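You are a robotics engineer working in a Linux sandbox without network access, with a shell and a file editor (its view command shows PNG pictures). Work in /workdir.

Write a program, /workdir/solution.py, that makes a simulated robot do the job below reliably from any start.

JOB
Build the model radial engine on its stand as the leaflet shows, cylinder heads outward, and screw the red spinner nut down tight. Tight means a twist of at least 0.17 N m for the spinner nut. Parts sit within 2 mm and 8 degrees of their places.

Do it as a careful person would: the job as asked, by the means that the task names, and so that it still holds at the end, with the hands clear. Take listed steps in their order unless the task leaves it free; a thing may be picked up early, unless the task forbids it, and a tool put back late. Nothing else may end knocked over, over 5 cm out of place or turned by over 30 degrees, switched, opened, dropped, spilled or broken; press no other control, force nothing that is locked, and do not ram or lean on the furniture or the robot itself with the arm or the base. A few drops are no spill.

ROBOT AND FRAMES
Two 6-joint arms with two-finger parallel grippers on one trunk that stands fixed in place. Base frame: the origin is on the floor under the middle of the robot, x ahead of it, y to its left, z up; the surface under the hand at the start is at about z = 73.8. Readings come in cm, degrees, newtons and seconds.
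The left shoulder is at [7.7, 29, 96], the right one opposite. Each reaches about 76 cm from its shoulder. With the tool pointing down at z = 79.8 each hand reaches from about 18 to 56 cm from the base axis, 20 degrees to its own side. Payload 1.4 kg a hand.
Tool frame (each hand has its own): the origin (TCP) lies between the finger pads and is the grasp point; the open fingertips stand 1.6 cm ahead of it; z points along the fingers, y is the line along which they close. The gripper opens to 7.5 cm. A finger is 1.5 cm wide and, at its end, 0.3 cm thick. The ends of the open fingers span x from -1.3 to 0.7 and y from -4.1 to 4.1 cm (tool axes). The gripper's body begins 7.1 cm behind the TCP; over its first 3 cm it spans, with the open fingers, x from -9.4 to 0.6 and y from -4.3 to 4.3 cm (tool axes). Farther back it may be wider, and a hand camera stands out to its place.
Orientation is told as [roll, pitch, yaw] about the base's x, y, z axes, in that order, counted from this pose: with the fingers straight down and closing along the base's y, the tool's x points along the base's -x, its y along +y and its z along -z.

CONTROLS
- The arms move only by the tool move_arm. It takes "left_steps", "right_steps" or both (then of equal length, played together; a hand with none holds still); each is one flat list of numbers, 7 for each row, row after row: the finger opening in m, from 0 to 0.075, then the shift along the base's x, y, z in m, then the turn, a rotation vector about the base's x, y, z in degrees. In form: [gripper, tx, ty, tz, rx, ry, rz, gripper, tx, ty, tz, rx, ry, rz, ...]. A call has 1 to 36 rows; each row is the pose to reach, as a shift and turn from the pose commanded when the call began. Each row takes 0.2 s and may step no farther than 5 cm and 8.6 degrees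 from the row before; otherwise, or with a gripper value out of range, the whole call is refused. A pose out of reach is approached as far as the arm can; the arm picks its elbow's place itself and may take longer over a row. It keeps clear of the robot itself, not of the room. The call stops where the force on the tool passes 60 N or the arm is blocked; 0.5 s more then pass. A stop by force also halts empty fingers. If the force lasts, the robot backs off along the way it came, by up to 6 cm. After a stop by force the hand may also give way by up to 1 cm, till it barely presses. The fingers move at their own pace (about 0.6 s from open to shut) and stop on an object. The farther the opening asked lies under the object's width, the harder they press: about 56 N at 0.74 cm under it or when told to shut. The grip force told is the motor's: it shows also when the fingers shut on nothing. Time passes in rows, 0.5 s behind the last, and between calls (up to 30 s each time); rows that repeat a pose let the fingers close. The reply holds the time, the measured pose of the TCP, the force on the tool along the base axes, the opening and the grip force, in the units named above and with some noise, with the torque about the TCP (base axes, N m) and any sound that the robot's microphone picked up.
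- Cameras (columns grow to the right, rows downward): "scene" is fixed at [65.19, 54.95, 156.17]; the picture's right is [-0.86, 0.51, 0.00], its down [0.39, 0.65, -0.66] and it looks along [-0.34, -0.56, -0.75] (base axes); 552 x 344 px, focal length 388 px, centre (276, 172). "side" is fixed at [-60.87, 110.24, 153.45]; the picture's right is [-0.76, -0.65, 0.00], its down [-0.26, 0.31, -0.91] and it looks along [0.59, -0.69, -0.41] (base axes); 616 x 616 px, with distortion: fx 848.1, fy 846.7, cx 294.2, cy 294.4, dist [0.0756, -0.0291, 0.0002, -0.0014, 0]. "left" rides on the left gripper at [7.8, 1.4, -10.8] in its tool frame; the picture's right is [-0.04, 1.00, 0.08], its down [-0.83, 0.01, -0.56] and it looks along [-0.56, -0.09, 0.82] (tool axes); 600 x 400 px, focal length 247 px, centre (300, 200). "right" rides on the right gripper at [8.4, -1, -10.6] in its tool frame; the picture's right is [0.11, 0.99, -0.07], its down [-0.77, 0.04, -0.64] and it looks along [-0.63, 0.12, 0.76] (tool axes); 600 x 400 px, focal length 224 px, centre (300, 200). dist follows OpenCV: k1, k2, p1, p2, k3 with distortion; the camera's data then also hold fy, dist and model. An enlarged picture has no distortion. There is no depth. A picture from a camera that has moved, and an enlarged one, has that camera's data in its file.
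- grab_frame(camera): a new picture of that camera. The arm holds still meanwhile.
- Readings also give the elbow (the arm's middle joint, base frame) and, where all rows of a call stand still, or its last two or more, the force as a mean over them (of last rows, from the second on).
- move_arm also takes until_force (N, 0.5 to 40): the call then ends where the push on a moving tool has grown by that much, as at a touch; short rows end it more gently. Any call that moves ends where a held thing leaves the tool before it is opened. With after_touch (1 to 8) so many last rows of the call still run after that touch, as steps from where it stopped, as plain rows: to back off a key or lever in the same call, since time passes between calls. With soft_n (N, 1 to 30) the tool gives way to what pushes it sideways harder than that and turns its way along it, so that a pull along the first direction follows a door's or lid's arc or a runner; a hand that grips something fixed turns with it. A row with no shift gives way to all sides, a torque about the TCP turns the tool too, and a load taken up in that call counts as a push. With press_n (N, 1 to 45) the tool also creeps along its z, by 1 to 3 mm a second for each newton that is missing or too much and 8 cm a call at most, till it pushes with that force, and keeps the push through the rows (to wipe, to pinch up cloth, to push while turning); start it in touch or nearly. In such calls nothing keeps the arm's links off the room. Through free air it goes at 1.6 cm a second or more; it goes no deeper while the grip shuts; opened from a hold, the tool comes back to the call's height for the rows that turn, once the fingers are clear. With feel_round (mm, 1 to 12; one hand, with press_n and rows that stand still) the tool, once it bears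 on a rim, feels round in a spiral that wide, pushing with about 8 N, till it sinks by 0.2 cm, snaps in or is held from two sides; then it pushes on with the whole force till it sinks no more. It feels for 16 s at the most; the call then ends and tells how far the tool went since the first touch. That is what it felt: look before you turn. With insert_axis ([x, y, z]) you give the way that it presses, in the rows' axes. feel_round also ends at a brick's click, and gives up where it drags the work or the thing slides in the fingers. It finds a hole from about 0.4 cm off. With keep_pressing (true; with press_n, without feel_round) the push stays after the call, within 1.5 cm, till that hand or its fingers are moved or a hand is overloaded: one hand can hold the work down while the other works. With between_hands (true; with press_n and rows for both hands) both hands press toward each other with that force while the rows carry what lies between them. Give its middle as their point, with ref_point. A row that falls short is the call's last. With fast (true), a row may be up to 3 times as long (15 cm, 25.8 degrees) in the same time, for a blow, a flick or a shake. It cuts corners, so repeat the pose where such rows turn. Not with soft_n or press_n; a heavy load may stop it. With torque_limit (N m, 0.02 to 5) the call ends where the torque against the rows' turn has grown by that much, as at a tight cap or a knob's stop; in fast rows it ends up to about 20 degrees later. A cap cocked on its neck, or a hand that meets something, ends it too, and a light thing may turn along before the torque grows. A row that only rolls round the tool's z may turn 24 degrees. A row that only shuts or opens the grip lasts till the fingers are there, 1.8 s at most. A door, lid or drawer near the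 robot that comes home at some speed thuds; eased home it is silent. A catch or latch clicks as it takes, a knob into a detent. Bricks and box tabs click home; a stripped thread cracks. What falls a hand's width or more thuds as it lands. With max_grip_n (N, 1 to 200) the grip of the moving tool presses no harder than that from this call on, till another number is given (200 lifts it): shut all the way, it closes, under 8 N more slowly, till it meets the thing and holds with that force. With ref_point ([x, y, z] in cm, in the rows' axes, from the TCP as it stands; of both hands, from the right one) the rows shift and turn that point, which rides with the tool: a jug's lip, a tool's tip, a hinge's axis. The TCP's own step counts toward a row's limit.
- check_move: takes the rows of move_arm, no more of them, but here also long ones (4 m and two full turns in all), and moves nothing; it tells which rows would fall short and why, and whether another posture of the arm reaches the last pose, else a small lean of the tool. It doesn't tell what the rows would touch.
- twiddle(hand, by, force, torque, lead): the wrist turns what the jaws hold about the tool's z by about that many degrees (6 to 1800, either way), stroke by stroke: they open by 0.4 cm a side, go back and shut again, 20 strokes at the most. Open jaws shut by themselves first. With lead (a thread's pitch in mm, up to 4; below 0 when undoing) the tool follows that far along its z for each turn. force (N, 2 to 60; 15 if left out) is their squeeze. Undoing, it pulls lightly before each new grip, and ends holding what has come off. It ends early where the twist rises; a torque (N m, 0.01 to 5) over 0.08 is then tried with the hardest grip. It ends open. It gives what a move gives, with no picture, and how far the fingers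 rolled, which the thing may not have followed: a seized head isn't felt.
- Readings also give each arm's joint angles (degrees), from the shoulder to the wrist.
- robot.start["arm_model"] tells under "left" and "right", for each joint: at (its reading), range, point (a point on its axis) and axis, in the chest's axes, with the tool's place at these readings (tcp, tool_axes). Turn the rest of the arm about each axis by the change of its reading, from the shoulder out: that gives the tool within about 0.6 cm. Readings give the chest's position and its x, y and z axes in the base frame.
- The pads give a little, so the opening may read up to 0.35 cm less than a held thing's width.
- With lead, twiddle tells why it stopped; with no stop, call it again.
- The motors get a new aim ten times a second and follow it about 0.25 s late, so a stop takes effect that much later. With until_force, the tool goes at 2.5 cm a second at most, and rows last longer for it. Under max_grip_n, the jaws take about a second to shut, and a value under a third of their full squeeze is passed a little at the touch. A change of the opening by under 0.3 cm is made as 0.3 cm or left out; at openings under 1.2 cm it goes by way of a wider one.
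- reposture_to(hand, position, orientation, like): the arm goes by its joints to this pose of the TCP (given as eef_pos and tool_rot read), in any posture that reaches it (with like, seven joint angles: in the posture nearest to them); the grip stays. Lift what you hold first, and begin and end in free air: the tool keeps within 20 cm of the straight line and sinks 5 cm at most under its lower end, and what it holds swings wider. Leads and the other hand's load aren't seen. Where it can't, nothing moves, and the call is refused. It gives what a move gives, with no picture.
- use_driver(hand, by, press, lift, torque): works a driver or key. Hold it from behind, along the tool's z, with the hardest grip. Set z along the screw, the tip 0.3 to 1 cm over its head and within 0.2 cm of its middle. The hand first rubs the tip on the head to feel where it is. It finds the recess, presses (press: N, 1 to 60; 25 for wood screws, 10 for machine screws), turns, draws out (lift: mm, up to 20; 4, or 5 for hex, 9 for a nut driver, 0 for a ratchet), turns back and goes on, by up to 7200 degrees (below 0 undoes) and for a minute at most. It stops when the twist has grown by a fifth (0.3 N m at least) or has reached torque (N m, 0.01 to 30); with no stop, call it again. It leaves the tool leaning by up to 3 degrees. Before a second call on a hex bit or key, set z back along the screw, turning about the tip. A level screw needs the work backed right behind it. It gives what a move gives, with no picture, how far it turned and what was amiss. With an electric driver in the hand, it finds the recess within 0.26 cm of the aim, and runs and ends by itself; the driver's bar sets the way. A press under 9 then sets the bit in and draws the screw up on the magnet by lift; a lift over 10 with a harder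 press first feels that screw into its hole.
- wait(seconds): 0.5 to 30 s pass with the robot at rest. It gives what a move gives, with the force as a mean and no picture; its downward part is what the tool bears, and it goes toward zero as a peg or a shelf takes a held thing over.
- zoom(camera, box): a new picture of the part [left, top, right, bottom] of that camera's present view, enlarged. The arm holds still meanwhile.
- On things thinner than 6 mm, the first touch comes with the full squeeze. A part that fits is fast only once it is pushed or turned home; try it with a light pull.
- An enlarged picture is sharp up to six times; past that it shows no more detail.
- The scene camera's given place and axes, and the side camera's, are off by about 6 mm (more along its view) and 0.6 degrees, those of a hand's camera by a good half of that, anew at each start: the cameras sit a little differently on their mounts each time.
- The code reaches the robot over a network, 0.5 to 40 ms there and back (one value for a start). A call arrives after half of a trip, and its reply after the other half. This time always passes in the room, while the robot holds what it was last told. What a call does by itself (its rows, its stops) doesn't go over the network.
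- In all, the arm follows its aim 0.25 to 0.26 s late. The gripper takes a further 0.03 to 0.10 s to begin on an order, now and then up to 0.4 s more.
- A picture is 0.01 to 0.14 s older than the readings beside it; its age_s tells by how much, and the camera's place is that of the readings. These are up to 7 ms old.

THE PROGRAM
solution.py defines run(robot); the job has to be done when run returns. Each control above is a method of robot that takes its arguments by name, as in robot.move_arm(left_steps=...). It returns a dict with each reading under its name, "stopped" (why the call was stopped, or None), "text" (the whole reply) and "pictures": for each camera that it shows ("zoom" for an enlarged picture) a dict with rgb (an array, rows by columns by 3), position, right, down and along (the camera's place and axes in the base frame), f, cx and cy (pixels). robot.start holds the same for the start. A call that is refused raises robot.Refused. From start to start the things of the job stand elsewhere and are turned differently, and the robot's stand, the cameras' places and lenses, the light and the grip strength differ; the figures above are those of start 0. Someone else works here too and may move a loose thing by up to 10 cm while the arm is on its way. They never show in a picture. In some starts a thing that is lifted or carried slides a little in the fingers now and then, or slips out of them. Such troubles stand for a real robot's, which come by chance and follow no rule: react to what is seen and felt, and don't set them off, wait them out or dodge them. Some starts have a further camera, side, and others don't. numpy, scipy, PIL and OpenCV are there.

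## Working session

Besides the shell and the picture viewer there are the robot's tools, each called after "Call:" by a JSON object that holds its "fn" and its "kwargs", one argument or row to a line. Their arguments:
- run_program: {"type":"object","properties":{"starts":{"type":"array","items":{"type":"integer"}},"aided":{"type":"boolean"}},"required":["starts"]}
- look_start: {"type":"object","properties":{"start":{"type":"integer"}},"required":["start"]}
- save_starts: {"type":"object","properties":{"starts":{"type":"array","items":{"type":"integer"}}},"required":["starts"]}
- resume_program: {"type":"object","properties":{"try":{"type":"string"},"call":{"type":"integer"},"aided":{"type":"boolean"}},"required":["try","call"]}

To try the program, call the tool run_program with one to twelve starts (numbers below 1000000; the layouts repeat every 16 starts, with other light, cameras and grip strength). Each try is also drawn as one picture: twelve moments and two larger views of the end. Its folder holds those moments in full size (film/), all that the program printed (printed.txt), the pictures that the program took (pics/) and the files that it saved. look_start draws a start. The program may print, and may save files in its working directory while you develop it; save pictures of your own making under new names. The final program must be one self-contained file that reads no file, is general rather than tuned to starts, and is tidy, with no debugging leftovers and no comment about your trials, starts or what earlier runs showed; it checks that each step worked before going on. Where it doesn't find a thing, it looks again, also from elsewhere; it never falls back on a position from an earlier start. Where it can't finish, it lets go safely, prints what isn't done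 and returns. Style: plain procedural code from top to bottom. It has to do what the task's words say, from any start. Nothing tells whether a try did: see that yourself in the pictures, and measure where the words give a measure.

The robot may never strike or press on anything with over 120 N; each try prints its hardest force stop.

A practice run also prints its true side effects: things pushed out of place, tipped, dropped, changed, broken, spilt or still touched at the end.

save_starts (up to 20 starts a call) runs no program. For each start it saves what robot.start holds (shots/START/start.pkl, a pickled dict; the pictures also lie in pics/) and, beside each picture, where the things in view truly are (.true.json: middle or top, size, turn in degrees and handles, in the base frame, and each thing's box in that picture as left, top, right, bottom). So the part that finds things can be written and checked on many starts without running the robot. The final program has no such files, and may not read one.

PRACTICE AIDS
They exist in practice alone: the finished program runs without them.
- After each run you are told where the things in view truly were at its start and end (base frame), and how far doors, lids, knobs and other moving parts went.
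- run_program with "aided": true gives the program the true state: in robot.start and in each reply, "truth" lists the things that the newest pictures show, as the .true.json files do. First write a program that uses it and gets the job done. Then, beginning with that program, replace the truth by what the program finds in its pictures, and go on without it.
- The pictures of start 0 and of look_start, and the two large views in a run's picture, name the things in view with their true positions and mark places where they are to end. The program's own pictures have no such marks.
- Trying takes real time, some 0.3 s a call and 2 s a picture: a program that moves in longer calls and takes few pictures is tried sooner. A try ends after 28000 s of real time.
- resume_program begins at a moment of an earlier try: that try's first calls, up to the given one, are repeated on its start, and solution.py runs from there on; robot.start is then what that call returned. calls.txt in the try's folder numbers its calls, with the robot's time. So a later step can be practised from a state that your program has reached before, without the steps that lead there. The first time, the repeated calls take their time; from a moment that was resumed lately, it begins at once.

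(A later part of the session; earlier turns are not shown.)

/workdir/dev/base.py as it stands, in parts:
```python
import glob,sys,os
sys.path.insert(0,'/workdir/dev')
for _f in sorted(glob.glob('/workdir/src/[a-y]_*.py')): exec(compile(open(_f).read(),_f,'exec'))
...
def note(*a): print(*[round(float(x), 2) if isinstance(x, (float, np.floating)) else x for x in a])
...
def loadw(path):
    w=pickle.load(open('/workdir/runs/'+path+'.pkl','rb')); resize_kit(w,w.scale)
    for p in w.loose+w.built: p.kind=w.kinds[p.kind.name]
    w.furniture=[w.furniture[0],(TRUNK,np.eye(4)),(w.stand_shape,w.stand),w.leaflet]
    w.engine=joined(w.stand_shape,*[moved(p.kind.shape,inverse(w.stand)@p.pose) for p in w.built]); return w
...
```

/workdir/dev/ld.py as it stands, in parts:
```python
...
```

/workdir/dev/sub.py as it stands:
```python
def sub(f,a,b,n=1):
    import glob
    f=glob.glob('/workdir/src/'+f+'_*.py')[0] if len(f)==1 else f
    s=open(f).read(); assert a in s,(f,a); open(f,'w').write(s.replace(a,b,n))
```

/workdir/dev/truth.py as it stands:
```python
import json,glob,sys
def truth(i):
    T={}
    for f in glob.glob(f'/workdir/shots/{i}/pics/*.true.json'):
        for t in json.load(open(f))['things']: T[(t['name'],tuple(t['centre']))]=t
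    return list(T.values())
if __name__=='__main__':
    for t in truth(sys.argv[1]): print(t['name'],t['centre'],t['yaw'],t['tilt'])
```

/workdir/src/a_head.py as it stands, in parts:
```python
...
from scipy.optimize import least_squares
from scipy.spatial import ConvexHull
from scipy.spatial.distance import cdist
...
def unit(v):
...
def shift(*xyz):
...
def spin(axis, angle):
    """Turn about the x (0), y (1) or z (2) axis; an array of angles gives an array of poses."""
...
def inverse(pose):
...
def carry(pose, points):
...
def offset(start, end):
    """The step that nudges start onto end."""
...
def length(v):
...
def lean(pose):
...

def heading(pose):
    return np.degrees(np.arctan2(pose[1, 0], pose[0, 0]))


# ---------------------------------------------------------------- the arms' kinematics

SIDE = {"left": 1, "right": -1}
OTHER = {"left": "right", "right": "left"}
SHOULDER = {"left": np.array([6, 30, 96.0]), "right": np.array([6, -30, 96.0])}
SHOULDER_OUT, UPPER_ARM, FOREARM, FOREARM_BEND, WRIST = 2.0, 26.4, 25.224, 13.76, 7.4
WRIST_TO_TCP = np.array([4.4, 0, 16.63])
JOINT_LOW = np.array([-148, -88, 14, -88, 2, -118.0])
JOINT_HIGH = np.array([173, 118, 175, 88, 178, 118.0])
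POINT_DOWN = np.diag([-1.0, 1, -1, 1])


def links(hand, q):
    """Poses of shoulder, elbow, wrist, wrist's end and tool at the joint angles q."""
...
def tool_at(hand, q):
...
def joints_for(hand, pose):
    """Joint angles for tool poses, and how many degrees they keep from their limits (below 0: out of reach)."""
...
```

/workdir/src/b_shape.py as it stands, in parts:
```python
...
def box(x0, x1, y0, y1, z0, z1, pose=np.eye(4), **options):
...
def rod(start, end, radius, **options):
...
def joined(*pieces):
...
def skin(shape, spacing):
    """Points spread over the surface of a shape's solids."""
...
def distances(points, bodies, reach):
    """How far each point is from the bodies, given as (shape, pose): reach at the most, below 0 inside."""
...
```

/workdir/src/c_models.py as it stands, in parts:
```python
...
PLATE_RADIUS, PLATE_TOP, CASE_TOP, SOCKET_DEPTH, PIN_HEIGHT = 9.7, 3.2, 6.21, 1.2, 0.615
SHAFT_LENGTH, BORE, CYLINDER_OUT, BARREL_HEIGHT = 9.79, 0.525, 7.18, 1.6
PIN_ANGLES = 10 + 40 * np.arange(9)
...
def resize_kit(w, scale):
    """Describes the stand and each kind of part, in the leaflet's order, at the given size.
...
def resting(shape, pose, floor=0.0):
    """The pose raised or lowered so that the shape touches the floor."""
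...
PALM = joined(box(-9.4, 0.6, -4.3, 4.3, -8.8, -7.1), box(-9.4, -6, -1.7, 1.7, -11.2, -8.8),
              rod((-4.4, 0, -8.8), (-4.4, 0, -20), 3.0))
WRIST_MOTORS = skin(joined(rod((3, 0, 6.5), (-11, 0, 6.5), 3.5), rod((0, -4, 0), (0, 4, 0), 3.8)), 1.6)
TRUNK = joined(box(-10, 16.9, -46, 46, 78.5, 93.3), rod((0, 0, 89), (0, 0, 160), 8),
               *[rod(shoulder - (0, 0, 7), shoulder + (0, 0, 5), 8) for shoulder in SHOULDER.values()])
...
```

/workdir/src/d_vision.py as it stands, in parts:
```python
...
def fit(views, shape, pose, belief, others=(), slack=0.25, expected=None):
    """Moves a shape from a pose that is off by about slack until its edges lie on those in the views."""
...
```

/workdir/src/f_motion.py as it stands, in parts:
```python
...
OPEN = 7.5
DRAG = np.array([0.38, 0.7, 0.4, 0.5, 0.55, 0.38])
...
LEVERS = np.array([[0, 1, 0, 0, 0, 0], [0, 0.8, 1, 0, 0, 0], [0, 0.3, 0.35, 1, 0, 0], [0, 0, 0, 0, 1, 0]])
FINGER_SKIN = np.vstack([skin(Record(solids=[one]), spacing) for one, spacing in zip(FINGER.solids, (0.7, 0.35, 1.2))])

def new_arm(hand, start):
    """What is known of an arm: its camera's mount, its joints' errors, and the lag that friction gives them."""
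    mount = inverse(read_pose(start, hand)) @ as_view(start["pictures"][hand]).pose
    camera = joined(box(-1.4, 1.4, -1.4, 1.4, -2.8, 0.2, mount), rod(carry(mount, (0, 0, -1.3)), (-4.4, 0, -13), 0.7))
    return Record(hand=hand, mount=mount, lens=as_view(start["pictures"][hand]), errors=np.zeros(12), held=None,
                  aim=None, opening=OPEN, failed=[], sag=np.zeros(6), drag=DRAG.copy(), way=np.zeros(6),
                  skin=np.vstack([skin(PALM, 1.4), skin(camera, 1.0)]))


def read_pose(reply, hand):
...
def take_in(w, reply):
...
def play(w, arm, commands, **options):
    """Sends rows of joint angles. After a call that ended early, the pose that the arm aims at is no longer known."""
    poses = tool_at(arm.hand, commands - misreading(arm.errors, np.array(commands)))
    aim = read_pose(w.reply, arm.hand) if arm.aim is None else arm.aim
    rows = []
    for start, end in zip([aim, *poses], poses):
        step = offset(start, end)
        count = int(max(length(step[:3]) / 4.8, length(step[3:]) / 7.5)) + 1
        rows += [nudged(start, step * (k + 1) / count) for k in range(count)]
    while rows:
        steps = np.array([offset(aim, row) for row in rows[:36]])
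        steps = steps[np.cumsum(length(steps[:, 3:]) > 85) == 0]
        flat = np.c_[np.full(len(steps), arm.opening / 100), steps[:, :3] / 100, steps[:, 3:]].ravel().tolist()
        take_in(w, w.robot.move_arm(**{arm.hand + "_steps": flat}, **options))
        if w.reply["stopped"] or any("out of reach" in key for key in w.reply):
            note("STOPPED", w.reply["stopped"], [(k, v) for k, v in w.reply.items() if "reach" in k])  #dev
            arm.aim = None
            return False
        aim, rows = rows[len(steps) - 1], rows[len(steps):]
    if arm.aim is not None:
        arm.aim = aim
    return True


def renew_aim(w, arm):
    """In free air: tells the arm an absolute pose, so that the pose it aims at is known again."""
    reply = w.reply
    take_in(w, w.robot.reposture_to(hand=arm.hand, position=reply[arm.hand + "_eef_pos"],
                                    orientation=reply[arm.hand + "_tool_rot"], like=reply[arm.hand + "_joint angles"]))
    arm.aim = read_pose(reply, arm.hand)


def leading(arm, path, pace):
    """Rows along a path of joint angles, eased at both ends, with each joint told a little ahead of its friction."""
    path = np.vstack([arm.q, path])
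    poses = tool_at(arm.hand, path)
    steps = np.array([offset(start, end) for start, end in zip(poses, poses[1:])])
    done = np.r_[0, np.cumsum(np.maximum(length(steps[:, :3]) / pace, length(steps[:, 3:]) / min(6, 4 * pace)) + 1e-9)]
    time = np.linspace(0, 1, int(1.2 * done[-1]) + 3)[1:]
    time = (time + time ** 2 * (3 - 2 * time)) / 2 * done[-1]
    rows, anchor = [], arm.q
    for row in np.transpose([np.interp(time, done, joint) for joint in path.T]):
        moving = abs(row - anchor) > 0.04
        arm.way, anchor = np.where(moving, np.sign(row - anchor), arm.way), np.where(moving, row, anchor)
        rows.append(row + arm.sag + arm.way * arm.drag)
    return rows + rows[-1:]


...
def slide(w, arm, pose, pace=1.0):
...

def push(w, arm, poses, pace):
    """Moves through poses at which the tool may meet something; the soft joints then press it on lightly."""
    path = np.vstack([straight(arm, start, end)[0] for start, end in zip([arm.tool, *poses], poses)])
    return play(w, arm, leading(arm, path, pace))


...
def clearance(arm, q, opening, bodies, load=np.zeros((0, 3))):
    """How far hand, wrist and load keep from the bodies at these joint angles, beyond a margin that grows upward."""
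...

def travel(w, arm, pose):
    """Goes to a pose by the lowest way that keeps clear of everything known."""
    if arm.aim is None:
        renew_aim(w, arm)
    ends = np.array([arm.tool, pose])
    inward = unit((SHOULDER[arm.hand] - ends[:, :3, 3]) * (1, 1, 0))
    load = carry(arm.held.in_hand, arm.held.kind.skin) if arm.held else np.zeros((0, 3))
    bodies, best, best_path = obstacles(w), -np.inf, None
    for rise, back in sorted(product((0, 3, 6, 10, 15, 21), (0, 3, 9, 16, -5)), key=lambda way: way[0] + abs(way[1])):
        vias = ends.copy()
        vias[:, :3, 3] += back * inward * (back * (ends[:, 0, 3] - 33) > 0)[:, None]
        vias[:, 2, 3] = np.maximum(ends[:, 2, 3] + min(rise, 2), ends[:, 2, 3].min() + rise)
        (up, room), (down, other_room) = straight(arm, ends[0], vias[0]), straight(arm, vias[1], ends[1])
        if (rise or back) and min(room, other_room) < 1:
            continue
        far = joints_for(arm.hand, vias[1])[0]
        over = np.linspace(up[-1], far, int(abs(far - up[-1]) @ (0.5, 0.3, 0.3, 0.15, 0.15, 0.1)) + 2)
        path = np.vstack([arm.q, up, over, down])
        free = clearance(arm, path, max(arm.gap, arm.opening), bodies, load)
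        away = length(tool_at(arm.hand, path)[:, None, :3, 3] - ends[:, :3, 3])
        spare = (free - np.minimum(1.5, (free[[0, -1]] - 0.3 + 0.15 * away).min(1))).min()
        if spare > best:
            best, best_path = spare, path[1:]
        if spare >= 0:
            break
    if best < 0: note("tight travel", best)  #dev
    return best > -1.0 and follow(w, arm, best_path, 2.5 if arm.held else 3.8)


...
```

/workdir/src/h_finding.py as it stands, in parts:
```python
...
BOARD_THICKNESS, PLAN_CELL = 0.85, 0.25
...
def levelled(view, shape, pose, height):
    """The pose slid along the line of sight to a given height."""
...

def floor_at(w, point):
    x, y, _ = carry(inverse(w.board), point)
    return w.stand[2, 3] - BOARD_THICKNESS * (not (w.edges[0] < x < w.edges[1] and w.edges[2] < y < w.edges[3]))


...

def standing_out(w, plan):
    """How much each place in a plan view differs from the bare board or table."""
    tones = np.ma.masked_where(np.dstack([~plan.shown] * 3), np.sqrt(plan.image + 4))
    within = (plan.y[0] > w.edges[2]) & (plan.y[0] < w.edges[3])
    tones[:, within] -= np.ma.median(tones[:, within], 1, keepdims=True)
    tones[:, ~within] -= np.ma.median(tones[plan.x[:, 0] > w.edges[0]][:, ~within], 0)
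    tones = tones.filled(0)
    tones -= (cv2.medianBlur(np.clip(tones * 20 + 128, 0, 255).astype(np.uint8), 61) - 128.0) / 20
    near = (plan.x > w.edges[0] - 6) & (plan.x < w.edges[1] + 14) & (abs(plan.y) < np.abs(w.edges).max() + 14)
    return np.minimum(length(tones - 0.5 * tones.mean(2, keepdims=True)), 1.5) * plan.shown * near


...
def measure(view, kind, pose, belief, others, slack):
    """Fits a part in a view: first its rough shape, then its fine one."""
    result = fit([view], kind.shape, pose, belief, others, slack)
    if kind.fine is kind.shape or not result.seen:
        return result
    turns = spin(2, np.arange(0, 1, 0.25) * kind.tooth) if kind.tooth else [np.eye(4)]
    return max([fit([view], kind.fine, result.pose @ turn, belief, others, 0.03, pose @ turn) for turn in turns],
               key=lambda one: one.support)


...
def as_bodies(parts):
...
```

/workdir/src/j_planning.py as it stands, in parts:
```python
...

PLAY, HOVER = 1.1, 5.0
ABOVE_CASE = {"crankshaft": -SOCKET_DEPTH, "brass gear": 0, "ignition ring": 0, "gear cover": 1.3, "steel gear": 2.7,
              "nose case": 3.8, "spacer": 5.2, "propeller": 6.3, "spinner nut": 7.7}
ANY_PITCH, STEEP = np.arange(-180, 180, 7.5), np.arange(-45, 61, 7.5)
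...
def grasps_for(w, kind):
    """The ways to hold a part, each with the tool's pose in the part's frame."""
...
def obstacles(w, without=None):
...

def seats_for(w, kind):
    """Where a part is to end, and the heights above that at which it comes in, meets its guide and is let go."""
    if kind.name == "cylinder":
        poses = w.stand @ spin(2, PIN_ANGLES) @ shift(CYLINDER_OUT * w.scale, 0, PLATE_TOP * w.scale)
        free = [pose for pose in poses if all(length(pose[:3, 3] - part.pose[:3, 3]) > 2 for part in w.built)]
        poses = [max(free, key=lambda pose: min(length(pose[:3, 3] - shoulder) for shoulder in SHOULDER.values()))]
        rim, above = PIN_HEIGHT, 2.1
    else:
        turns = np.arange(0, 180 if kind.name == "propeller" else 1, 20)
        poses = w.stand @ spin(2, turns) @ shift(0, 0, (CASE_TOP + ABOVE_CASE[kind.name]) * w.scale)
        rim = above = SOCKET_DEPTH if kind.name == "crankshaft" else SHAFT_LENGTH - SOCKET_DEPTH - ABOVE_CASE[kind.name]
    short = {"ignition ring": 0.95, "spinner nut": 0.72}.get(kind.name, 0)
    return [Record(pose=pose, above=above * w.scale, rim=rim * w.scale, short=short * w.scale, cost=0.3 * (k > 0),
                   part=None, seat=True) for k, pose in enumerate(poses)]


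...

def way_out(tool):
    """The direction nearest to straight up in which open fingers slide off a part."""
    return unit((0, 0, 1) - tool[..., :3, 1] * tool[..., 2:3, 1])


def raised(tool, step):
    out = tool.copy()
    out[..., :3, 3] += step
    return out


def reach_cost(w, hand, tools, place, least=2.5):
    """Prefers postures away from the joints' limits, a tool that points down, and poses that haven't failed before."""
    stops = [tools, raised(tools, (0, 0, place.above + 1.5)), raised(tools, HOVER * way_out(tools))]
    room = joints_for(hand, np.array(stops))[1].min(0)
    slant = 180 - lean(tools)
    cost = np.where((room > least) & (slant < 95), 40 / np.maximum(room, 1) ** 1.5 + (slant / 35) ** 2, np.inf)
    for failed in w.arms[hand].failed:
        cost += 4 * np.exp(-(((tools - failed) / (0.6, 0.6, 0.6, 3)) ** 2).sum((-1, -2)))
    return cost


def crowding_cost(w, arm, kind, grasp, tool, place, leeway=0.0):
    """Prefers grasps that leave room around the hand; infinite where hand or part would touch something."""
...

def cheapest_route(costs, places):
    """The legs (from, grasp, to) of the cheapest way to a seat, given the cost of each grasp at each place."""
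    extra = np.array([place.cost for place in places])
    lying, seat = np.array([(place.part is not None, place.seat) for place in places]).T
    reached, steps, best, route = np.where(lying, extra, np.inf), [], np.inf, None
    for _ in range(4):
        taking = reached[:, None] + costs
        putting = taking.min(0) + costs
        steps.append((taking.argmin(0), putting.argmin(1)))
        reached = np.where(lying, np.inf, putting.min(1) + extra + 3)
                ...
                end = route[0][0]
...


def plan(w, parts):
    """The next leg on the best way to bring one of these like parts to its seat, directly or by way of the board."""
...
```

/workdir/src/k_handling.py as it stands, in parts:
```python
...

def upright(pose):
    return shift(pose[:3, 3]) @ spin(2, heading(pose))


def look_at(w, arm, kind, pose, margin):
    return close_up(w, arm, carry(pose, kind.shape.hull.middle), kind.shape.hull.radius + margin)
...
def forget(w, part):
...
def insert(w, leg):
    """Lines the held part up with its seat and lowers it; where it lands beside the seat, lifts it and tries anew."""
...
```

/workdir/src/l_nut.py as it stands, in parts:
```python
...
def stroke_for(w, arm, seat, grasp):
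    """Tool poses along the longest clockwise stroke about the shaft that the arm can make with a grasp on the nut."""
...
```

```bash
cd /workdir && cp -r src tmp/src_c4 && cat > tmp/e.py <<'E'
import sys,re; sys.path.insert(0,'/workdir/dev')
from sub import sub
sub('a','from scipy.spatial import ConvexHull','from scipy.sparse.csgraph import dijkstra\nfrom scipy.spatial import ConvexHull')
sub('a','''def heading(pose):
    return np.degrees(np.arctan2(pose[1, 0], pose[0, 0]))
''','''def heading(pose):
    return np.degrees(np.arctan2(pose[1, 0], pose[0, 0]))


def upright(pose):
    return shift(pose[:3, 3]) @ spin(2, heading(pose))


def raised(pose, step):
    out = pose.copy()
    out[..., :3, 3] += step
    return out


def close_to(one, other, distance, angle):
    return length(offset(one, other) / np.repeat((distance, angle), 3)) < 1
''')
sub('j','''def raised(tool, step):
    out = tool.copy()
    out[..., :3, 3] += step
    return out


''','')
sub('k','''def upright(pose):
    return shift(pose[:3, 3]) @ spin(2, heading(pose))


''','')
sub('c','''TRUNK = joined(''','''HAND_BULK = joined(box(-11, 11, -7, 7, -16, 2), box(-16, 0, -6, 6, -30, -16))
FOREARM_BULK = joined(rod((0, 0, -4), (0, 0, FOREARM + 4), 6))
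TRUNK = joined(''')
sub('f','aim=None, opening=OPEN, failed=[], sag=np.zeros(6), drag=DRAG.copy(), way=np.zeros(6),\n                  skin=',
 'aim=read_pose(start, hand), aim_known=False, opening=OPEN, failed=[], sag=np.zeros(6),\n                  drag=DRAG.copy(), way=np.zeros(6), skin=')
sub('f','''the pose that the arm aims at is no longer known."""''','''the pose that the arm aims at is roughly known."""''')
sub('f','''    aim = read_pose(w.reply, arm.hand) if arm.aim is None else arm.aim
    rows = []
    for start, end in zip([aim, *poses], poses):''','''    rows = []
    for start, end in zip([arm.aim, *poses], poses):''')
sub('f','offset(aim, row) for','offset(arm.aim, row) for')
sub('f','''            arm.aim = None
            return False
        aim, rows = rows[len(steps) - 1], rows[len(steps):]
    if arm.aim is not None:
        arm.aim = aim
''','''            arm.aim, arm.aim_known = read_pose(w.reply, arm.hand), False
            return False
        arm.aim, rows = rows[len(steps) - 1], rows[len(steps):]
''')
s=open('/workdir/src/f_motion.py').read()
a=s.index('def renew_aim'); b=s.index('def leading')
s=s[:a]+'''def renew_aim(w, arm):
    """In free air: tells the arm an absolute pose, so that the pose it aims at is known exactly again."""
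    if not arm.aim_known:
        position, orientation, joints = [w.reply[arm.hand + name] for name in ("_eef_pos", "_tool_rot", "_joint angles")]
        try:
            reply = w.robot.reposture_to(hand=arm.hand, position=position, orientation=orientation, like=joints)
        except w.robot.Refused:
            note("REFUSED reposture")  #dev
            return
        arm.aim, arm.aim_known = read_pose(w.reply, arm.hand), True
        take_in(w, reply)


'''+s[b:]
a=s.index('def push(')
s=s[:a]+'''def home_in(w, arm, pose):
    """Slides to a pose, with up to three corrections; tells whether the tool got there."""
    for _ in range(4):
        if not slide(w, arm, pose) or close_to(pose, arm.tool, 0.22, 2) or not close_to(pose, arm.tool, 1.5, 9):
            break
    return close_to(pose, arm.tool, 0.45, 9)


'''+s[a:]
a=s.index('def travel(')
s=s[:a]+'''def way_points(arm, ends):
    """Joint angles by which a way between two poses may lead: above and beside them, and scattered in between."""
    inward = unit((SHOULDER[arm.hand] - ends[:, :3, 3]) * (1, 1, 0))
    poses = [raised(ends, back * inward + (0, 0, rise)) for rise, back in product((2, 4, 7, 11, 16, 22), (0, 4, 10, -5))]
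    scatter = np.random.default_rng(len(arm.failed))
    between = np.linspace(*joints_for(arm.hand, ends)[0], 5)[[0, 0, 1, 2, 3, 4, 4]]
    q = between + scatter.normal(size=(16, 7, 6)) * scatter.uniform(0.2, 1, (16, 7, 1)) * (15, 20, 20, 25, 20, 45)
    q, room = joints_for(arm.hand, np.vstack([*poses, *tool_at(arm.hand, q)]))
    return q[(room > 1.5) & (abs(q[:, 4] - 90) < 75)]


def travel(w, arm, pose):
    """Goes to a pose by the shortest way that keeps clear of everything known."""
    renew_aim(w, arm)
    ends, opening, other = np.array([arm.tool, pose]), max(arm.gap, arm.opening), w.arms[OTHER[arm.hand]]
    load = carry(arm.held.in_hand, arm.held.kind.skin) if arm.held else np.zeros((0, 3))
    bodies = obstacles(w) + [(HAND_BULK, other.tool), (FOREARM_BULK, links(other.hand, other.q)[1])]
    nodes = np.vstack([arm.q, joints_for(arm.hand, pose)[0], way_points(arm, ends)])
    free = clearance(arm, nodes, opening, bodies, load)
    at_ends = free[:2]
    nodes = nodes[free >= needed_room(arm, nodes, ends, at_ends)]
    places = tool_at(arm.hand, nodes)[:, :3, 3]
    spans = cdist(nodes * SWEEP, nodes * SWEEP) + 0.5
    costs, lack = spans + cdist(places, places), {}
    while True:
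        before, route = dijkstra(costs, indices=0, return_predecessors=True)[1], [1]
        while route[0]:
            route.insert(0, before[route[0]])
        unchecked = [edge for edge in zip(route, route[1:]) if edge not in lack]
        if not unchecked or len(lack) > 1500:
            break
        for one, two in unchecked:
            path = np.linspace(nodes[one], nodes[two], int(1.3 * spans[one, two]) + 2)
            lack[one, two] = max(needed_room(arm, path, ends, at_ends) - clearance(arm, path, opening, bodies, load))
            costs[one, two] += 60 * max(0, lack[one, two]) + 1000 * (lack[one, two] > 0.9)
    worst = max(lack.get(edge, np.inf) for edge in zip(route, route[1:]))
    if worst > 0.2 or len(lack) > 60: note("tight travel", worst, len(lack), len(nodes), route)  #dev
    path = np.vstack([np.linspace(nodes[one], nodes[two], int(spans[one, two]) + 2)[1:]
                      for one, two in zip(route, route[1:])])
    return worst <= 0.9 and follow(w, arm, path, 2.5 if arm.held else 3.8)


def needed_room(arm, q, ends, at_ends):
    """The clearance wanted on the way: it grows with the distance from the way's ends, where it may be small."""
    away = cdist(tool_at(arm.hand, q)[:, :3, 3], ends[:, :3, 3])
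    return np.minimum(1.5, (at_ends - 0.3 + 0.15 * away).min(1))


def park(w, arm):
    pose = shift(27, 37 * SIDE[arm.hand], 110) @ spin(2, 15 * SIDE[arm.hand]) @ spin(1, -20) @ POINT_DOWN
    return close_to(arm.tool, pose, 5, 30) or travel(w, arm, pose)
'''
s=s.replace('FINGER_SKIN =','SWEEP = np.array([0.7, 0.6, 0.55, 0.4, 0.3, 0.2])\nFINGER_SKIN =',1)
open('/workdir/src/f_motion.py','w').write(s)
E
python3 tmp/e.py; sed -i 's/^    w.furniture=\[w.furniture\[0\],(TRUNK/    for a in w.arms.values(): a.aim_known=True\n&/' dev/base.py; cat > tmp/t14.py <<'E'
exec(open('/workdir/dev/base.py').read())
def follow(w,arm,path,pace=3):
    P=tool_at(arm.hand,path)[:,:3,3]; print('  path',len(path),'len',round(length(np.diff(P,axis=0)).sum(),1),'zmax',P[:,2].max().round(1),'from',P[0].round(0),'to',P[-1].round(0),'t',round(time.time()-T0,1))
    arm.q=path[-1]; arm.tool=tool_at(arm.hand,arm.q); return True
for f in ('022_start14/w346','022_start5/w99','022_start11/w93'):
    w=loadw(f)
    parts=[p for p in w.loose if p.kind.name=='cylinder']
    leg=plan(w,parts); arm=leg.arm
    T0=time.time(); park(w,w.arms[OTHER[arm.hand]]); arm.opening=leg.grasp.opening
    T0=time.time(); travel(w,arm,raised(leg.take,HOVER*way_out(leg.take)))
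    forget(w,leg.part); arm.held=leg.part; leg.part.in_hand=inverse(leg.grasp.tool); arm.gap=leg.grasp.width; arm.opening=0
    arm.tool=raised(leg.take,(0,0,3.5)); arm.q=joints_for(arm.hand,arm.tool)[0]
    T0=time.time(); travel(w,arm,raised(leg.put,(0,0,3.3))); arm.held=None
    T0=time.time(); park(w,arm)
E
python3 tmp/t14.py
```

```text
plan cylinder 483 [('r', 7.3, 35), ('r', 2.7, 52)]
  path 19 len 13.1 zmax 110.0 from [ 28.  47. 102.] to [ 27.  37. 110.] t 0.1
  path 54 len 18.3 zmax 87.4 from [32. -4. 85.] to [24. 10. 82.] t 0.2
  path 92 len 33.3 zmax 87.4 from [24. 10. 81.] to [34. -9. 83.] t 1.7
  path 71 len 45.9 zmax 110.0 from [35. -9. 84.] to [ 27. -37. 110.] t 0.1
plan cylinder 13 [('r', 1.3, 38), ('r', 3.1, 38)]
  path 70 len 65.8 zmax 110.0 from [55. -9. 89.] to [ 27.  37. 110.] t 0.4
  path 39 len 35.0 zmax 101.5 from [ 29. -48. 102.] to [ 44. -26.  81.] t 0.1
  path 52 len 32.2 zmax 87.5 from [ 44. -26.  80.] to [64. -7. 83.] t 0.7
  path 63 len 58.7 zmax 110.0 from [64. -8. 83.] to [ 27. -37. 110.] t 0.1
plan cylinder 18 [('r', 2.4, 39), ('r', 3.0, 39)]
  path 58 len 54.7 zmax 110.0 from [56.  3. 89.] to [ 27.  37. 110.] t 0.2
  path 57 len 52.7 zmax 102.0 from [ 30. -46. 102.] to [42. -6. 81.] t 0.1
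  path 47 len 23.0 zmax 84.8 from [42. -3. 80.] to [63. -1. 83.] t 0.4
  path 65 len 62.1 zmax 110.0 from [63. -2. 83.] to [ 27. -37. 110.] t 0.1
```

```bash
cd /workdir && cat > tmp/e.py <<'E'
import sys,re; sys.path.insert(0,'/workdir/dev')
from sub import sub
sub('j','ANY_PITCH, STEEP = np.arange(-180, 180, 7.5), np.arange(-45, 61, 7.5)','ANY_PITCH, STEEP, FAR_REACHING = np.arange(-180, 180, 7.5), np.arange(-45, 61, 7.5), np.r_[-45:30:7.5, 30:49:3, 54, 60]')
sub('j','''(-8, 0, 8), STEEP, 0),
                 ((1.2, 0, BARREL_HEIGHT), 0.5, 2.78, (0, 180), (-27, -21, -15, 15, 21, 27), STEEP, 0.5),''','''(-8, 0, 8), FAR_REACHING, 0),
                 ((1.2, 0, BARREL_HEIGHT), 0.6, 2.78, (0, 180), (-15, 15), FAR_REACHING, 0.3),
                 ((1.2, 0, BARREL_HEIGHT), 0.5, 2.78, (0, 180), (-20, 20), FAR_REACHING, 1.2),
                 ((1.2, 0, BARREL_HEIGHT), 0.5, 2.78, (0, 180), (-27, 27), STEEP, 5),''')
E
python3 tmp/e.py; cat > tmp/far2.py <<'E'
exec(open('/workdir/dev/base.py').read())
def note(*a): pass
for sc,dx,dy in ((1,0,0),(.94,0.6,0),(1.06,0.6,0),(1,1.5,0),(1,3,0)):
    w=loadw('016_start6/w73'); resize_kit(w,sc); w.stand=shift(dx,dy,0)@w.stand
    for p in w.loose: p.kind=w.kinds[p.kind.name]
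    for a in w.arms.values():
        a.failed=[]; camera = joined(box(-1.4, 1.4, -1.4, 1.4, -2.8, 0.2, a.mount), rod(carry(a.mount, (0, 0, -1.3)), (-4.4, 0, -13), 0.7)); a.skin=np.vstack([skin(PALM, 1.4), skin(camera, 1.0)])
    w.furniture[2]=(w.stand_shape,w.stand)
    c=[p for p in w.loose if p.kind.name=='crankshaft'][0]; forget(w,c); c.pose=seats_for(w,c.kind)[0].pose; w.built=[c]
    print('==',sc,w.stand[:3,3])
    for k in range(3):
        t=time.time(); leg=plan(w,[p for p in w.loose if p.kind.name=='cylinder'])
        if not leg: print('none',time.time()-t); break
        q,room=joints_for(leg.arm.hand,leg.put); z=leg.grasp.tool[:3,2]
        print(leg.arm.hand,leg.place.seat,'roll',round(np.degrees(np.arctan2(z[1],-z[2]))),'pitch',round(np.degrees(np.arcsin(z[0]))),'room',room.round(1),'clear',distances(carry(leg.put,skin(PALM,.3)),obstacles(w),3).min().round(2),round(time.time()-t,1))
        forget(w,leg.part); leg.part.pose=seats_for(w,leg.part.kind)[0].pose; w.built.append(leg.part)
E
python3 tmp/far2.py
```

```text
== 1 [55.983  0.032 74.572]
right True roll 15 pitch 42 room 10.3 clear 0.88 0.3
right True roll 15 pitch 39 room 10.9 clear 1.25 0.2
right False roll 0 pitch 7 room 35.7 clear 3.0 0.3
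== 0.94 [56.583  0.032 74.572]
left True roll -8 pitch 45 room 8.9 clear 0.27 0.5
right True roll 20 pitch 36 room 15.9 clear 1.11 0.2
right False roll 0 pitch 7 room 35.8 clear 3.0 0.3
== 1.06 [56.583  0.032 74.572]
right True roll 20 pitch 42 room 9.5 clear 1.28 0.4
right True roll 15 pitch 42 room 9.6 clear 1.35 0.2
right False roll 0 pitch 7 room 36.7 clear 3.0 0.4
== 1 [57.483  0.032 74.572]
right True roll 15 pitch 45 room 8.8 clear 0.53 0.4
right True roll 20 pitch 39 room 13.4 clear 1.19 0.2
right False roll 0 pitch 7 room 35.7 clear 3.0 0.3
== 1 [58.983  0.032 74.572]
right True roll 15 pitch 48 room 7.1 clear 0.2 0.3
right True roll 20 pitch 39 room 7.6 clear 1.19 0.2
right False roll 0 pitch 7 room 35.7 clear 3.0 0.3
```

```bash
cd /workdir && cat > tmp/e.py <<'E'
import sys,re; sys.path.insert(0,'/workdir/dev')
from sub import sub
sub('f','skin=np.vstack([skin(PALM, 1.4), skin(camera, 1.0)]))','skin=np.vstack([PALM_SKIN, skin(camera, 0.8)]))')
sub('f','FINGER_SKIN =','PALM_SKIN = np.vstack([skin(PALM, 1.4), np.linspace((0.6, -4.3, -8.8), (0.6, 4.3, -8.8), 30)])\nFINGER_SKIN =')

# ---- planning
s=open('/workdir/src/j_planning.py').read()
a=s.index('def seats_for'); b=s.index('def way_out')
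s=s[:a]+'''def free_seats(w, kind):
    """Where a part may end, the hardest to reach first, with the heights above that at which it comes in, meets its
    guide and is let go."""
    if kind.name == "cylinder":
        poses = w.stand @ spin(2, PIN_ANGLES) @ shift(CYLINDER_OUT * w.scale, 0, PLATE_TOP * w.scale)
        poses = [pose for pose in poses if all(length(pose[:3, 3] - part.pose[:3, 3]) > 2 for part in w.built)]
        poses.sort(key=lambda pose: -min(length(pose[:3, 3] - shoulder) for shoulder in SHOULDER.values()))
        rim, above = PIN_HEIGHT, 2.1
    else:
        turns = np.arange(0, 180 if kind.name == "propeller" else 1, 20)
        poses = w.stand @ spin(2, turns) @ shift(0, 0, (CASE_TOP + ABOVE_CASE[kind.name]) * w.scale)
        rim = above = SOCKET_DEPTH if kind.name == "crankshaft" else SHAFT_LENGTH - SOCKET_DEPTH - ABOVE_CASE[kind.name]
    short = {"ignition ring": 0.95, "spinner nut": 0.72}.get(kind.name, 0)
    return [Record(pose=pose, above=above * w.scale, rim=rim * w.scale, short=short * w.scale, cost=2.5 * (k > 0),
                   part=None, seat=True) for k, pose in enumerate(poses)]


def seats_for(w, kind):
    """The seats to choose from now: the cylinders go in one by one from the far side."""
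    return free_seats(w, kind)[:1 if kind.count > 1 else None]


def lying_place(w, part):
    """Where a part lies, and how far it has to be lifted straight up from there."""
    out, height = length(part.pose[:2, 3] - w.stand[:2, 3]), part.pose[2, 3] - w.stand[2, 3]
    round_shaft = w.built and out < (3 if part.kind.name == "ignition ring" else 0.8)
    above = max(LIFT, round_shaft * ((CASE_TOP - SOCKET_DEPTH + SHAFT_LENGTH) * w.scale + 1.5 - height))
    return Record(pose=part.pose, above=above, short=0.0, cost=0.0, part=part, seat=False)


def spare_places(w, parts, askew):
    """Free places on the board where a part can be put down and taken anew: upright or, if need be, also askew."""
    kind = parts[0].kind
    grid = np.array(list(product(np.arange(w.edges[0] + 4, w.edges[1] - 4), np.arange(w.edges[2] + 4, w.edges[3] - 4))))
    points = carry(w.board, np.c_[grid, np.zeros(len(grid))])
    others = [part for part in w.loose if len(parts) > 1 or part is not parts[0]]
    free = distances(points + (0, 0, 0.8), [(w.stand_shape, w.stand @ shift(0, 0, -2))] + as_bodies(others), 7)
    spots = {np.argmin(length(points[:, :2] - wish) - 5 * free) for wish in product((30, 40), range(-30, 31, 15))}
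    tipped = [resting(kind.shape, spin(axis, angle)) for axis, angle in product((0, 1), (-14, 14))]
    return [Record(pose=shift(points[k]) @ spin(2, turn) @ rest, above=LIFT, short=0.0, part=None, seat=False,
                   cost=0.4 * (7 - free[k]) + 2 * (lean(rest) > 1))
            for k, rest in product(spots, kind.rests + tipped if askew else kind.rests[:1])
            for turn in range(0, 360 if lean(rest) > 1 else max(1, kind.period), 30)]


'''+s[b:]
a=s.index('def cheapest_route')
s=s[:a]+'''def cheapest_route(costs, extra, lying, goal):
    """The legs (from, grasp, to) of the cheapest way to a goal, given the cost of each grasp at each place."""
    reached, steps, best, route = np.where(lying, extra, np.inf), [], np.inf, None
    for _ in range(4):
        taking = reached[:, None] + costs
        putting = taking.min(0) + costs
        steps.append((taking.argmin(0), putting.argmin(1)))
        reached = np.where(lying, np.inf, putting.min(1) + extra + 3)
        end = np.where(goal, reached, np.inf).argmin()
        if goal[end] and reached[end] < best:
            best, route = reached[end], []
            for origins, grasps in steps[::-1]:
                route.insert(0, (origins[grasps[end]], grasps[end], end))
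                end = route[0][0]
        reached[goal] = np.inf
        if reached.min() + 3 > best:
            break
    return route


def plan(w, parts, askew=False, leeway=0.0, aside=False):
    """The next leg on the best way to bring one of these like parts to its seat, directly or by way of the board,
    or only aside."""
    kind = parts[0].kind
    spares = spare_places(w, parts, askew)
    if aside:
        goals, spares = [place for place in spares if length(place.pose[:3, 3] - parts[0].pose[:3, 3]) > 10], []
    else:
        goals = seats_for(w, kind)
    places = [lying_place(w, part) for part in parts] + goals + spares
    role, extra = np.repeat((0, 1, 2), (len(parts), len(goals), len(spares))), np.array([place.cost for place in places])
    grasps = grasps_for(w, kind)
    tools = spin(2, np.arange(0, 360, kind.period or 15))[:, None] @ np.array([grasp.tool for grasp in grasps])
    choices = list(product(w.arms.values(), grasps))
    costs = np.array([np.hstack([reach_cost(w, hand, place.pose @ tools, place) for hand in w.arms]) for place in places])
    costs += [grasp.cost for _, grasp in choices]
    if kind.name == "spinner nut" and not aside:
        costs[len(parts)] += 25 / np.maximum(np.isfinite(costs[len(parts)]).sum(0), 1)
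    least, checked = costs.min(1), set()
    while (route := cheapest_route(least, extra, role == 0, role == 1)) and len(checked) < 8000:
        ends = [(place, costs[place, :, choice].argmin(), choice) for start, choice, end in route for place in (start, end)]
        if checked.issuperset(ends):
            (start, start_turn, choice), (end, end_turn, _) = ends[:2]
            arm, grasp = choices[choice]
            note("plan", kind.name, len(checked), places[start].pose[:2, 3], [(choices[c][0].hand[0], round(float(costs[p, t, c]), 1), int(180 - lean(places[p].pose @ tools[t, c % len(grasps)]))) for p, t, c in ends], "ASKEW" * askew, "ASIDE" * aside, leeway or "")  #dev
            return Record(arm=arm, grasp=grasp, part=places[start].part, place=places[end], aside=aside,
                          take=places[start].pose @ tools[start_turn, choice % len(grasps)],
                          put=places[end].pose @ tools[end_turn, choice % len(grasps)])
        for place, turn, choice in sorted(set(ends) - checked):
            checked.add((place, turn, choice))
            arm, grasp = choices[choice]
            tool = places[place].pose @ tools[turn, choice % len(grasps)]
            cost = crowding_cost(w, arm, kind, grasp, tool, places[place], leeway)
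            costs[place, turn, choice] += cost
            least[place, choice] = costs[place, :, choice].min()
            if cost > 1:
                break
    return None


def next_leg(w, kind):
    """What to move next to get a part of this kind seated: one that fell on the stand first, a neighbour at worst."""
    parts = [part for part in w.loose if part.kind is kind]
    parts = [part for part in parts if on_stand(w, part.pose[:3, 3])] or parts
    if not parts:
        return None
    leg = plan(w, parts) or plan(w, parts, askew=True) or plan(w, parts, askew=True, leeway=0.3)
    for other in sorted(w.loose, key=lambda other: distances(parts[0].pose[None, :3, 3], as_bodies([other]), 50)[0]):
        if not leg and other is not parts[0] and distances(parts[0].pose[None, :3, 3], as_bodies([other]), 9)[0] < 7:
            leg = plan(w, [other], aside=True)
    return leg


def replan(w, leg, seat_allowed):
    """Settles where the held part goes, now that it is known how it really sits in the fingers."""
    arm, kind = leg.arm, leg.part.kind
    leg.grasp.tool = inverse(leg.part.in_hand)
    turns = spin(2, np.arange(0, 360, kind.period or 7.5))
    for places in ([leg.place], seats_for(w, kind), spare_places(w, [leg.part], False), spare_places(w, [leg.part], True)):
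        options, best = [], np.inf
        for place in places:
            if seat_allowed or not place.seat:
                tools = place.pose @ turns @ leg.grasp.tool
                costs = reach_cost(w, arm.hand, tools, place, 1.5) + length(offset(leg.put, tools)[:, 3:]) / 30
                options += [(cost + place.cost, tool, place) for cost, tool in zip(costs, tools)]
        for cost, tool, place in sorted(options, key=lambda option: option[0])[:400]:
            if cost < best and (cost := cost + crowding_cost(w, arm, kind, leg.grasp, tool, place, 0.3)) < best:
                best, leg.put, leg.place = cost, tool, place
        if best < np.inf:
            if kind.name == "spinner nut" and leg.place.seat:
                leg.put = [*stroke_for(w, arm, leg.place.pose, leg.grasp), leg.put][0]
            return True
    return False
'''
s=s.replace('PLAY, HOVER = 1.1, 5.0','PLAY, HOVER, LIFT = 1.1, 5.0, 3.5')
s=s.replace('''    slant = 180 - lean(tools)
    cost = np.where((room > least) & (slant < 95), 40''','''    slant = 180 - lean(tools)
    corners = np.vstack([PALM.solids[0].corners, w.arms[hand].mount[:3, 3], (-9.8, 3, -5.2), (-9.8, -3, -5.2)])
    lowest = (tools[..., 2, :3] @ corners.T).min(-1) + tools[..., 2, 3] - w.stand[2, 3]
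    possible = (room > least) & (slant < 95) & (lowest > (-BOARD_THICKNESS if place.part else 0.2))
    cost = np.where(possible, 40''')
open('/workdir/src/j_planning.py','w').write(s)

# ---- finding
s=open('/workdir/src/h_finding.py').read()
a=s.index('def floor_at'); b=s.index('def standing_out')
s=s[:a]+'''def on_stand(w, point):
    return length(point[:2] - w.stand[:2, 3]) < PLATE_RADIUS * w.scale + 0.5 and point[2] > w.stand[2, 3] + 2.5


def floor_at(w, point):
    x, y, _ = carry(inverse(w.board), point)
    return w.stand[2, 3] - BOARD_THICKNESS * (not (w.edges[0] < x < w.edges[1] and w.edges[2] < y < w.edges[3]))


def stands_free(kind, pose, bodies):
    """Whether a part in this pose stays out of the bodies; a shaft may pass through its middle."""
    points = kind.skin[length(kind.skin[:, :2]) > 0.8]
    return distances(carry(pose, points), bodies, 0.1).min() > -0.4


def settled(w, view, shape, pose):
    """A pose slid along the line of sight until the shape lies on the board or, beside or over its edge, the table."""
    if lean(pose) < 7:
        pose = upright(pose)
    pose = levelled(view, shape, pose, resting(shape, pose, w.stand[2, 3])[2, 3])
    corners = carry(pose, shape.hull.corners)
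    support = corners[corners[:, 2].argmin()] if 1 < lean(pose) < 30 else carry(pose, shape.hull.middle)
    return levelled(view, shape, pose, resting(shape, pose, floor_at(w, support))[2, 3])


'''+s[b:]
s=s.replace('(abs(plan.y) < np.abs(w.edges).max() + 14)','(abs(plan.y - np.mean(w.edges[2:])) < np.ptp(w.edges[2:]) / 2 + 15)')
s=s.replace('''    near = (plan.x > w.edges[0] - 6) & (plan.x < w.edges[1] + 14) & (abs(plan.y - np.mean(w.edges[2:])) < np.ptp(w.edges[2:]) / 2 + 15)''',
'''    x0, x1, y0, y1 = np.add(w.edges, (-6, 14, -15, 18))
    near = (plan.x > x0) & (plan.x < x1) & (plan.y > y0) & (plan.y < y1)''')
s=s.replace('''first its rough shape, then its fine one."""''','''first its rough shape, then its fine one where that shows."""''')
s=s.replace('''    return max([fit([view], kind.fine, result.pose @ turn, belief, others, 0.03, pose @ turn) for turn in turns],
               key=lambda one: one.support)
''','''    fine = max([fit([view], kind.fine, result.pose @ turn, belief, others, 0.03, pose @ turn) for turn in turns],
               key=lambda one: one.support)
    return fine if fine.support > result.support - 0.1 else result
''')
open('/workdir/src/h_finding.py','w').write(s)
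E
python3 tmp/e.py; cat > tmp/t3.py <<'E'
exec(open('/workdir/dev/base.py').read())
w=loadw('022_start3/w365'); t=time.time()
leg=next_leg(w,w.kinds['cylinder']); print(time.time()-t, leg and (leg.place.pose[:3,3],lean(leg.place.pose)))
import resource
rng=np.random.default_rng(0)
for kind in w.kinds.values():
    for rest in kind.rests[1:]:
        w=loadw('022_start3/w365'); k=w.kinds[kind.name]
        if kind.name=='crankshaft': w.built=[]
        w.loose=[p for p in w.loose if p.kind is not k]+[Record(kind=k,pose=shift(36,-2,w.stand[2,3])@spin(2,rng.uniform(0,360))@rest)]
        t=time.time(); leg=next_leg(w,k); print('  ',kind.name,int(lean(rest)),round(time.time()-t,1),leg and (leg.part.kind.name,int(lean(leg.place.pose))),resource.getrusage(0).ru_maxrss//1000)
E
timeout 550 python3 tmp/t3.py | cut -c1-200
```

```text
plan cylinder 97 [ 22.399 -40.699] [('r', 3.2, 32), ('r', 1.7, 33), ('r', 0.8, 28), ('r', 0.3, 14)] ASKEW  
1.377058506011963 (array([36.348, -8.624, 75.621]), np.float64(14.0))Traceback (most recent call last):
  File "/workdir/tmp/t3.py", line 11, in <module>
    t=time.time(); leg=next_leg(w,k); print('  ',kind.name,int(lean(rest)),round(time.time()-t,1),leg and (leg.part.kind.name,int(lean(leg.place.pose))),resource.getrusage(0).ru_maxrss//1000)
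                       ~~~~~~~~^^^^^
  File "/workdir/src/j_planning.py", line 191, in next_leg
    leg = plan(w, parts) or plan(w, parts, askew=True) or plan(w, parts, askew=True, leeway=0.3)
          ~~~~^^^^^^^^^^
  File "/workdir/src/j_planning.py", line 154, in plan
    places = [lying_place(w, part) for part in parts] + goals + spares
              ~~~~~~~~~~~^^^^^^^^^
  File "/workdir/src/j_planning.py", line 71, in lying_place
    above = max(LIFT, round_shaft * ((CASE_TOP - SOCKET_DEPTH + SHAFT_LENGTH) * w.scale + 1.5 - height))
                      ~~~~~~~~~~~~^~~~~~~~~~~~~~~~~~~~~~~~~~~~~~~~~~~~~~~~~~~~~~~~~~~~~~~~~~~~~~~~~~~~~
TypeError: can't multiply sequence by non-int of type 'numpy.float64'
```

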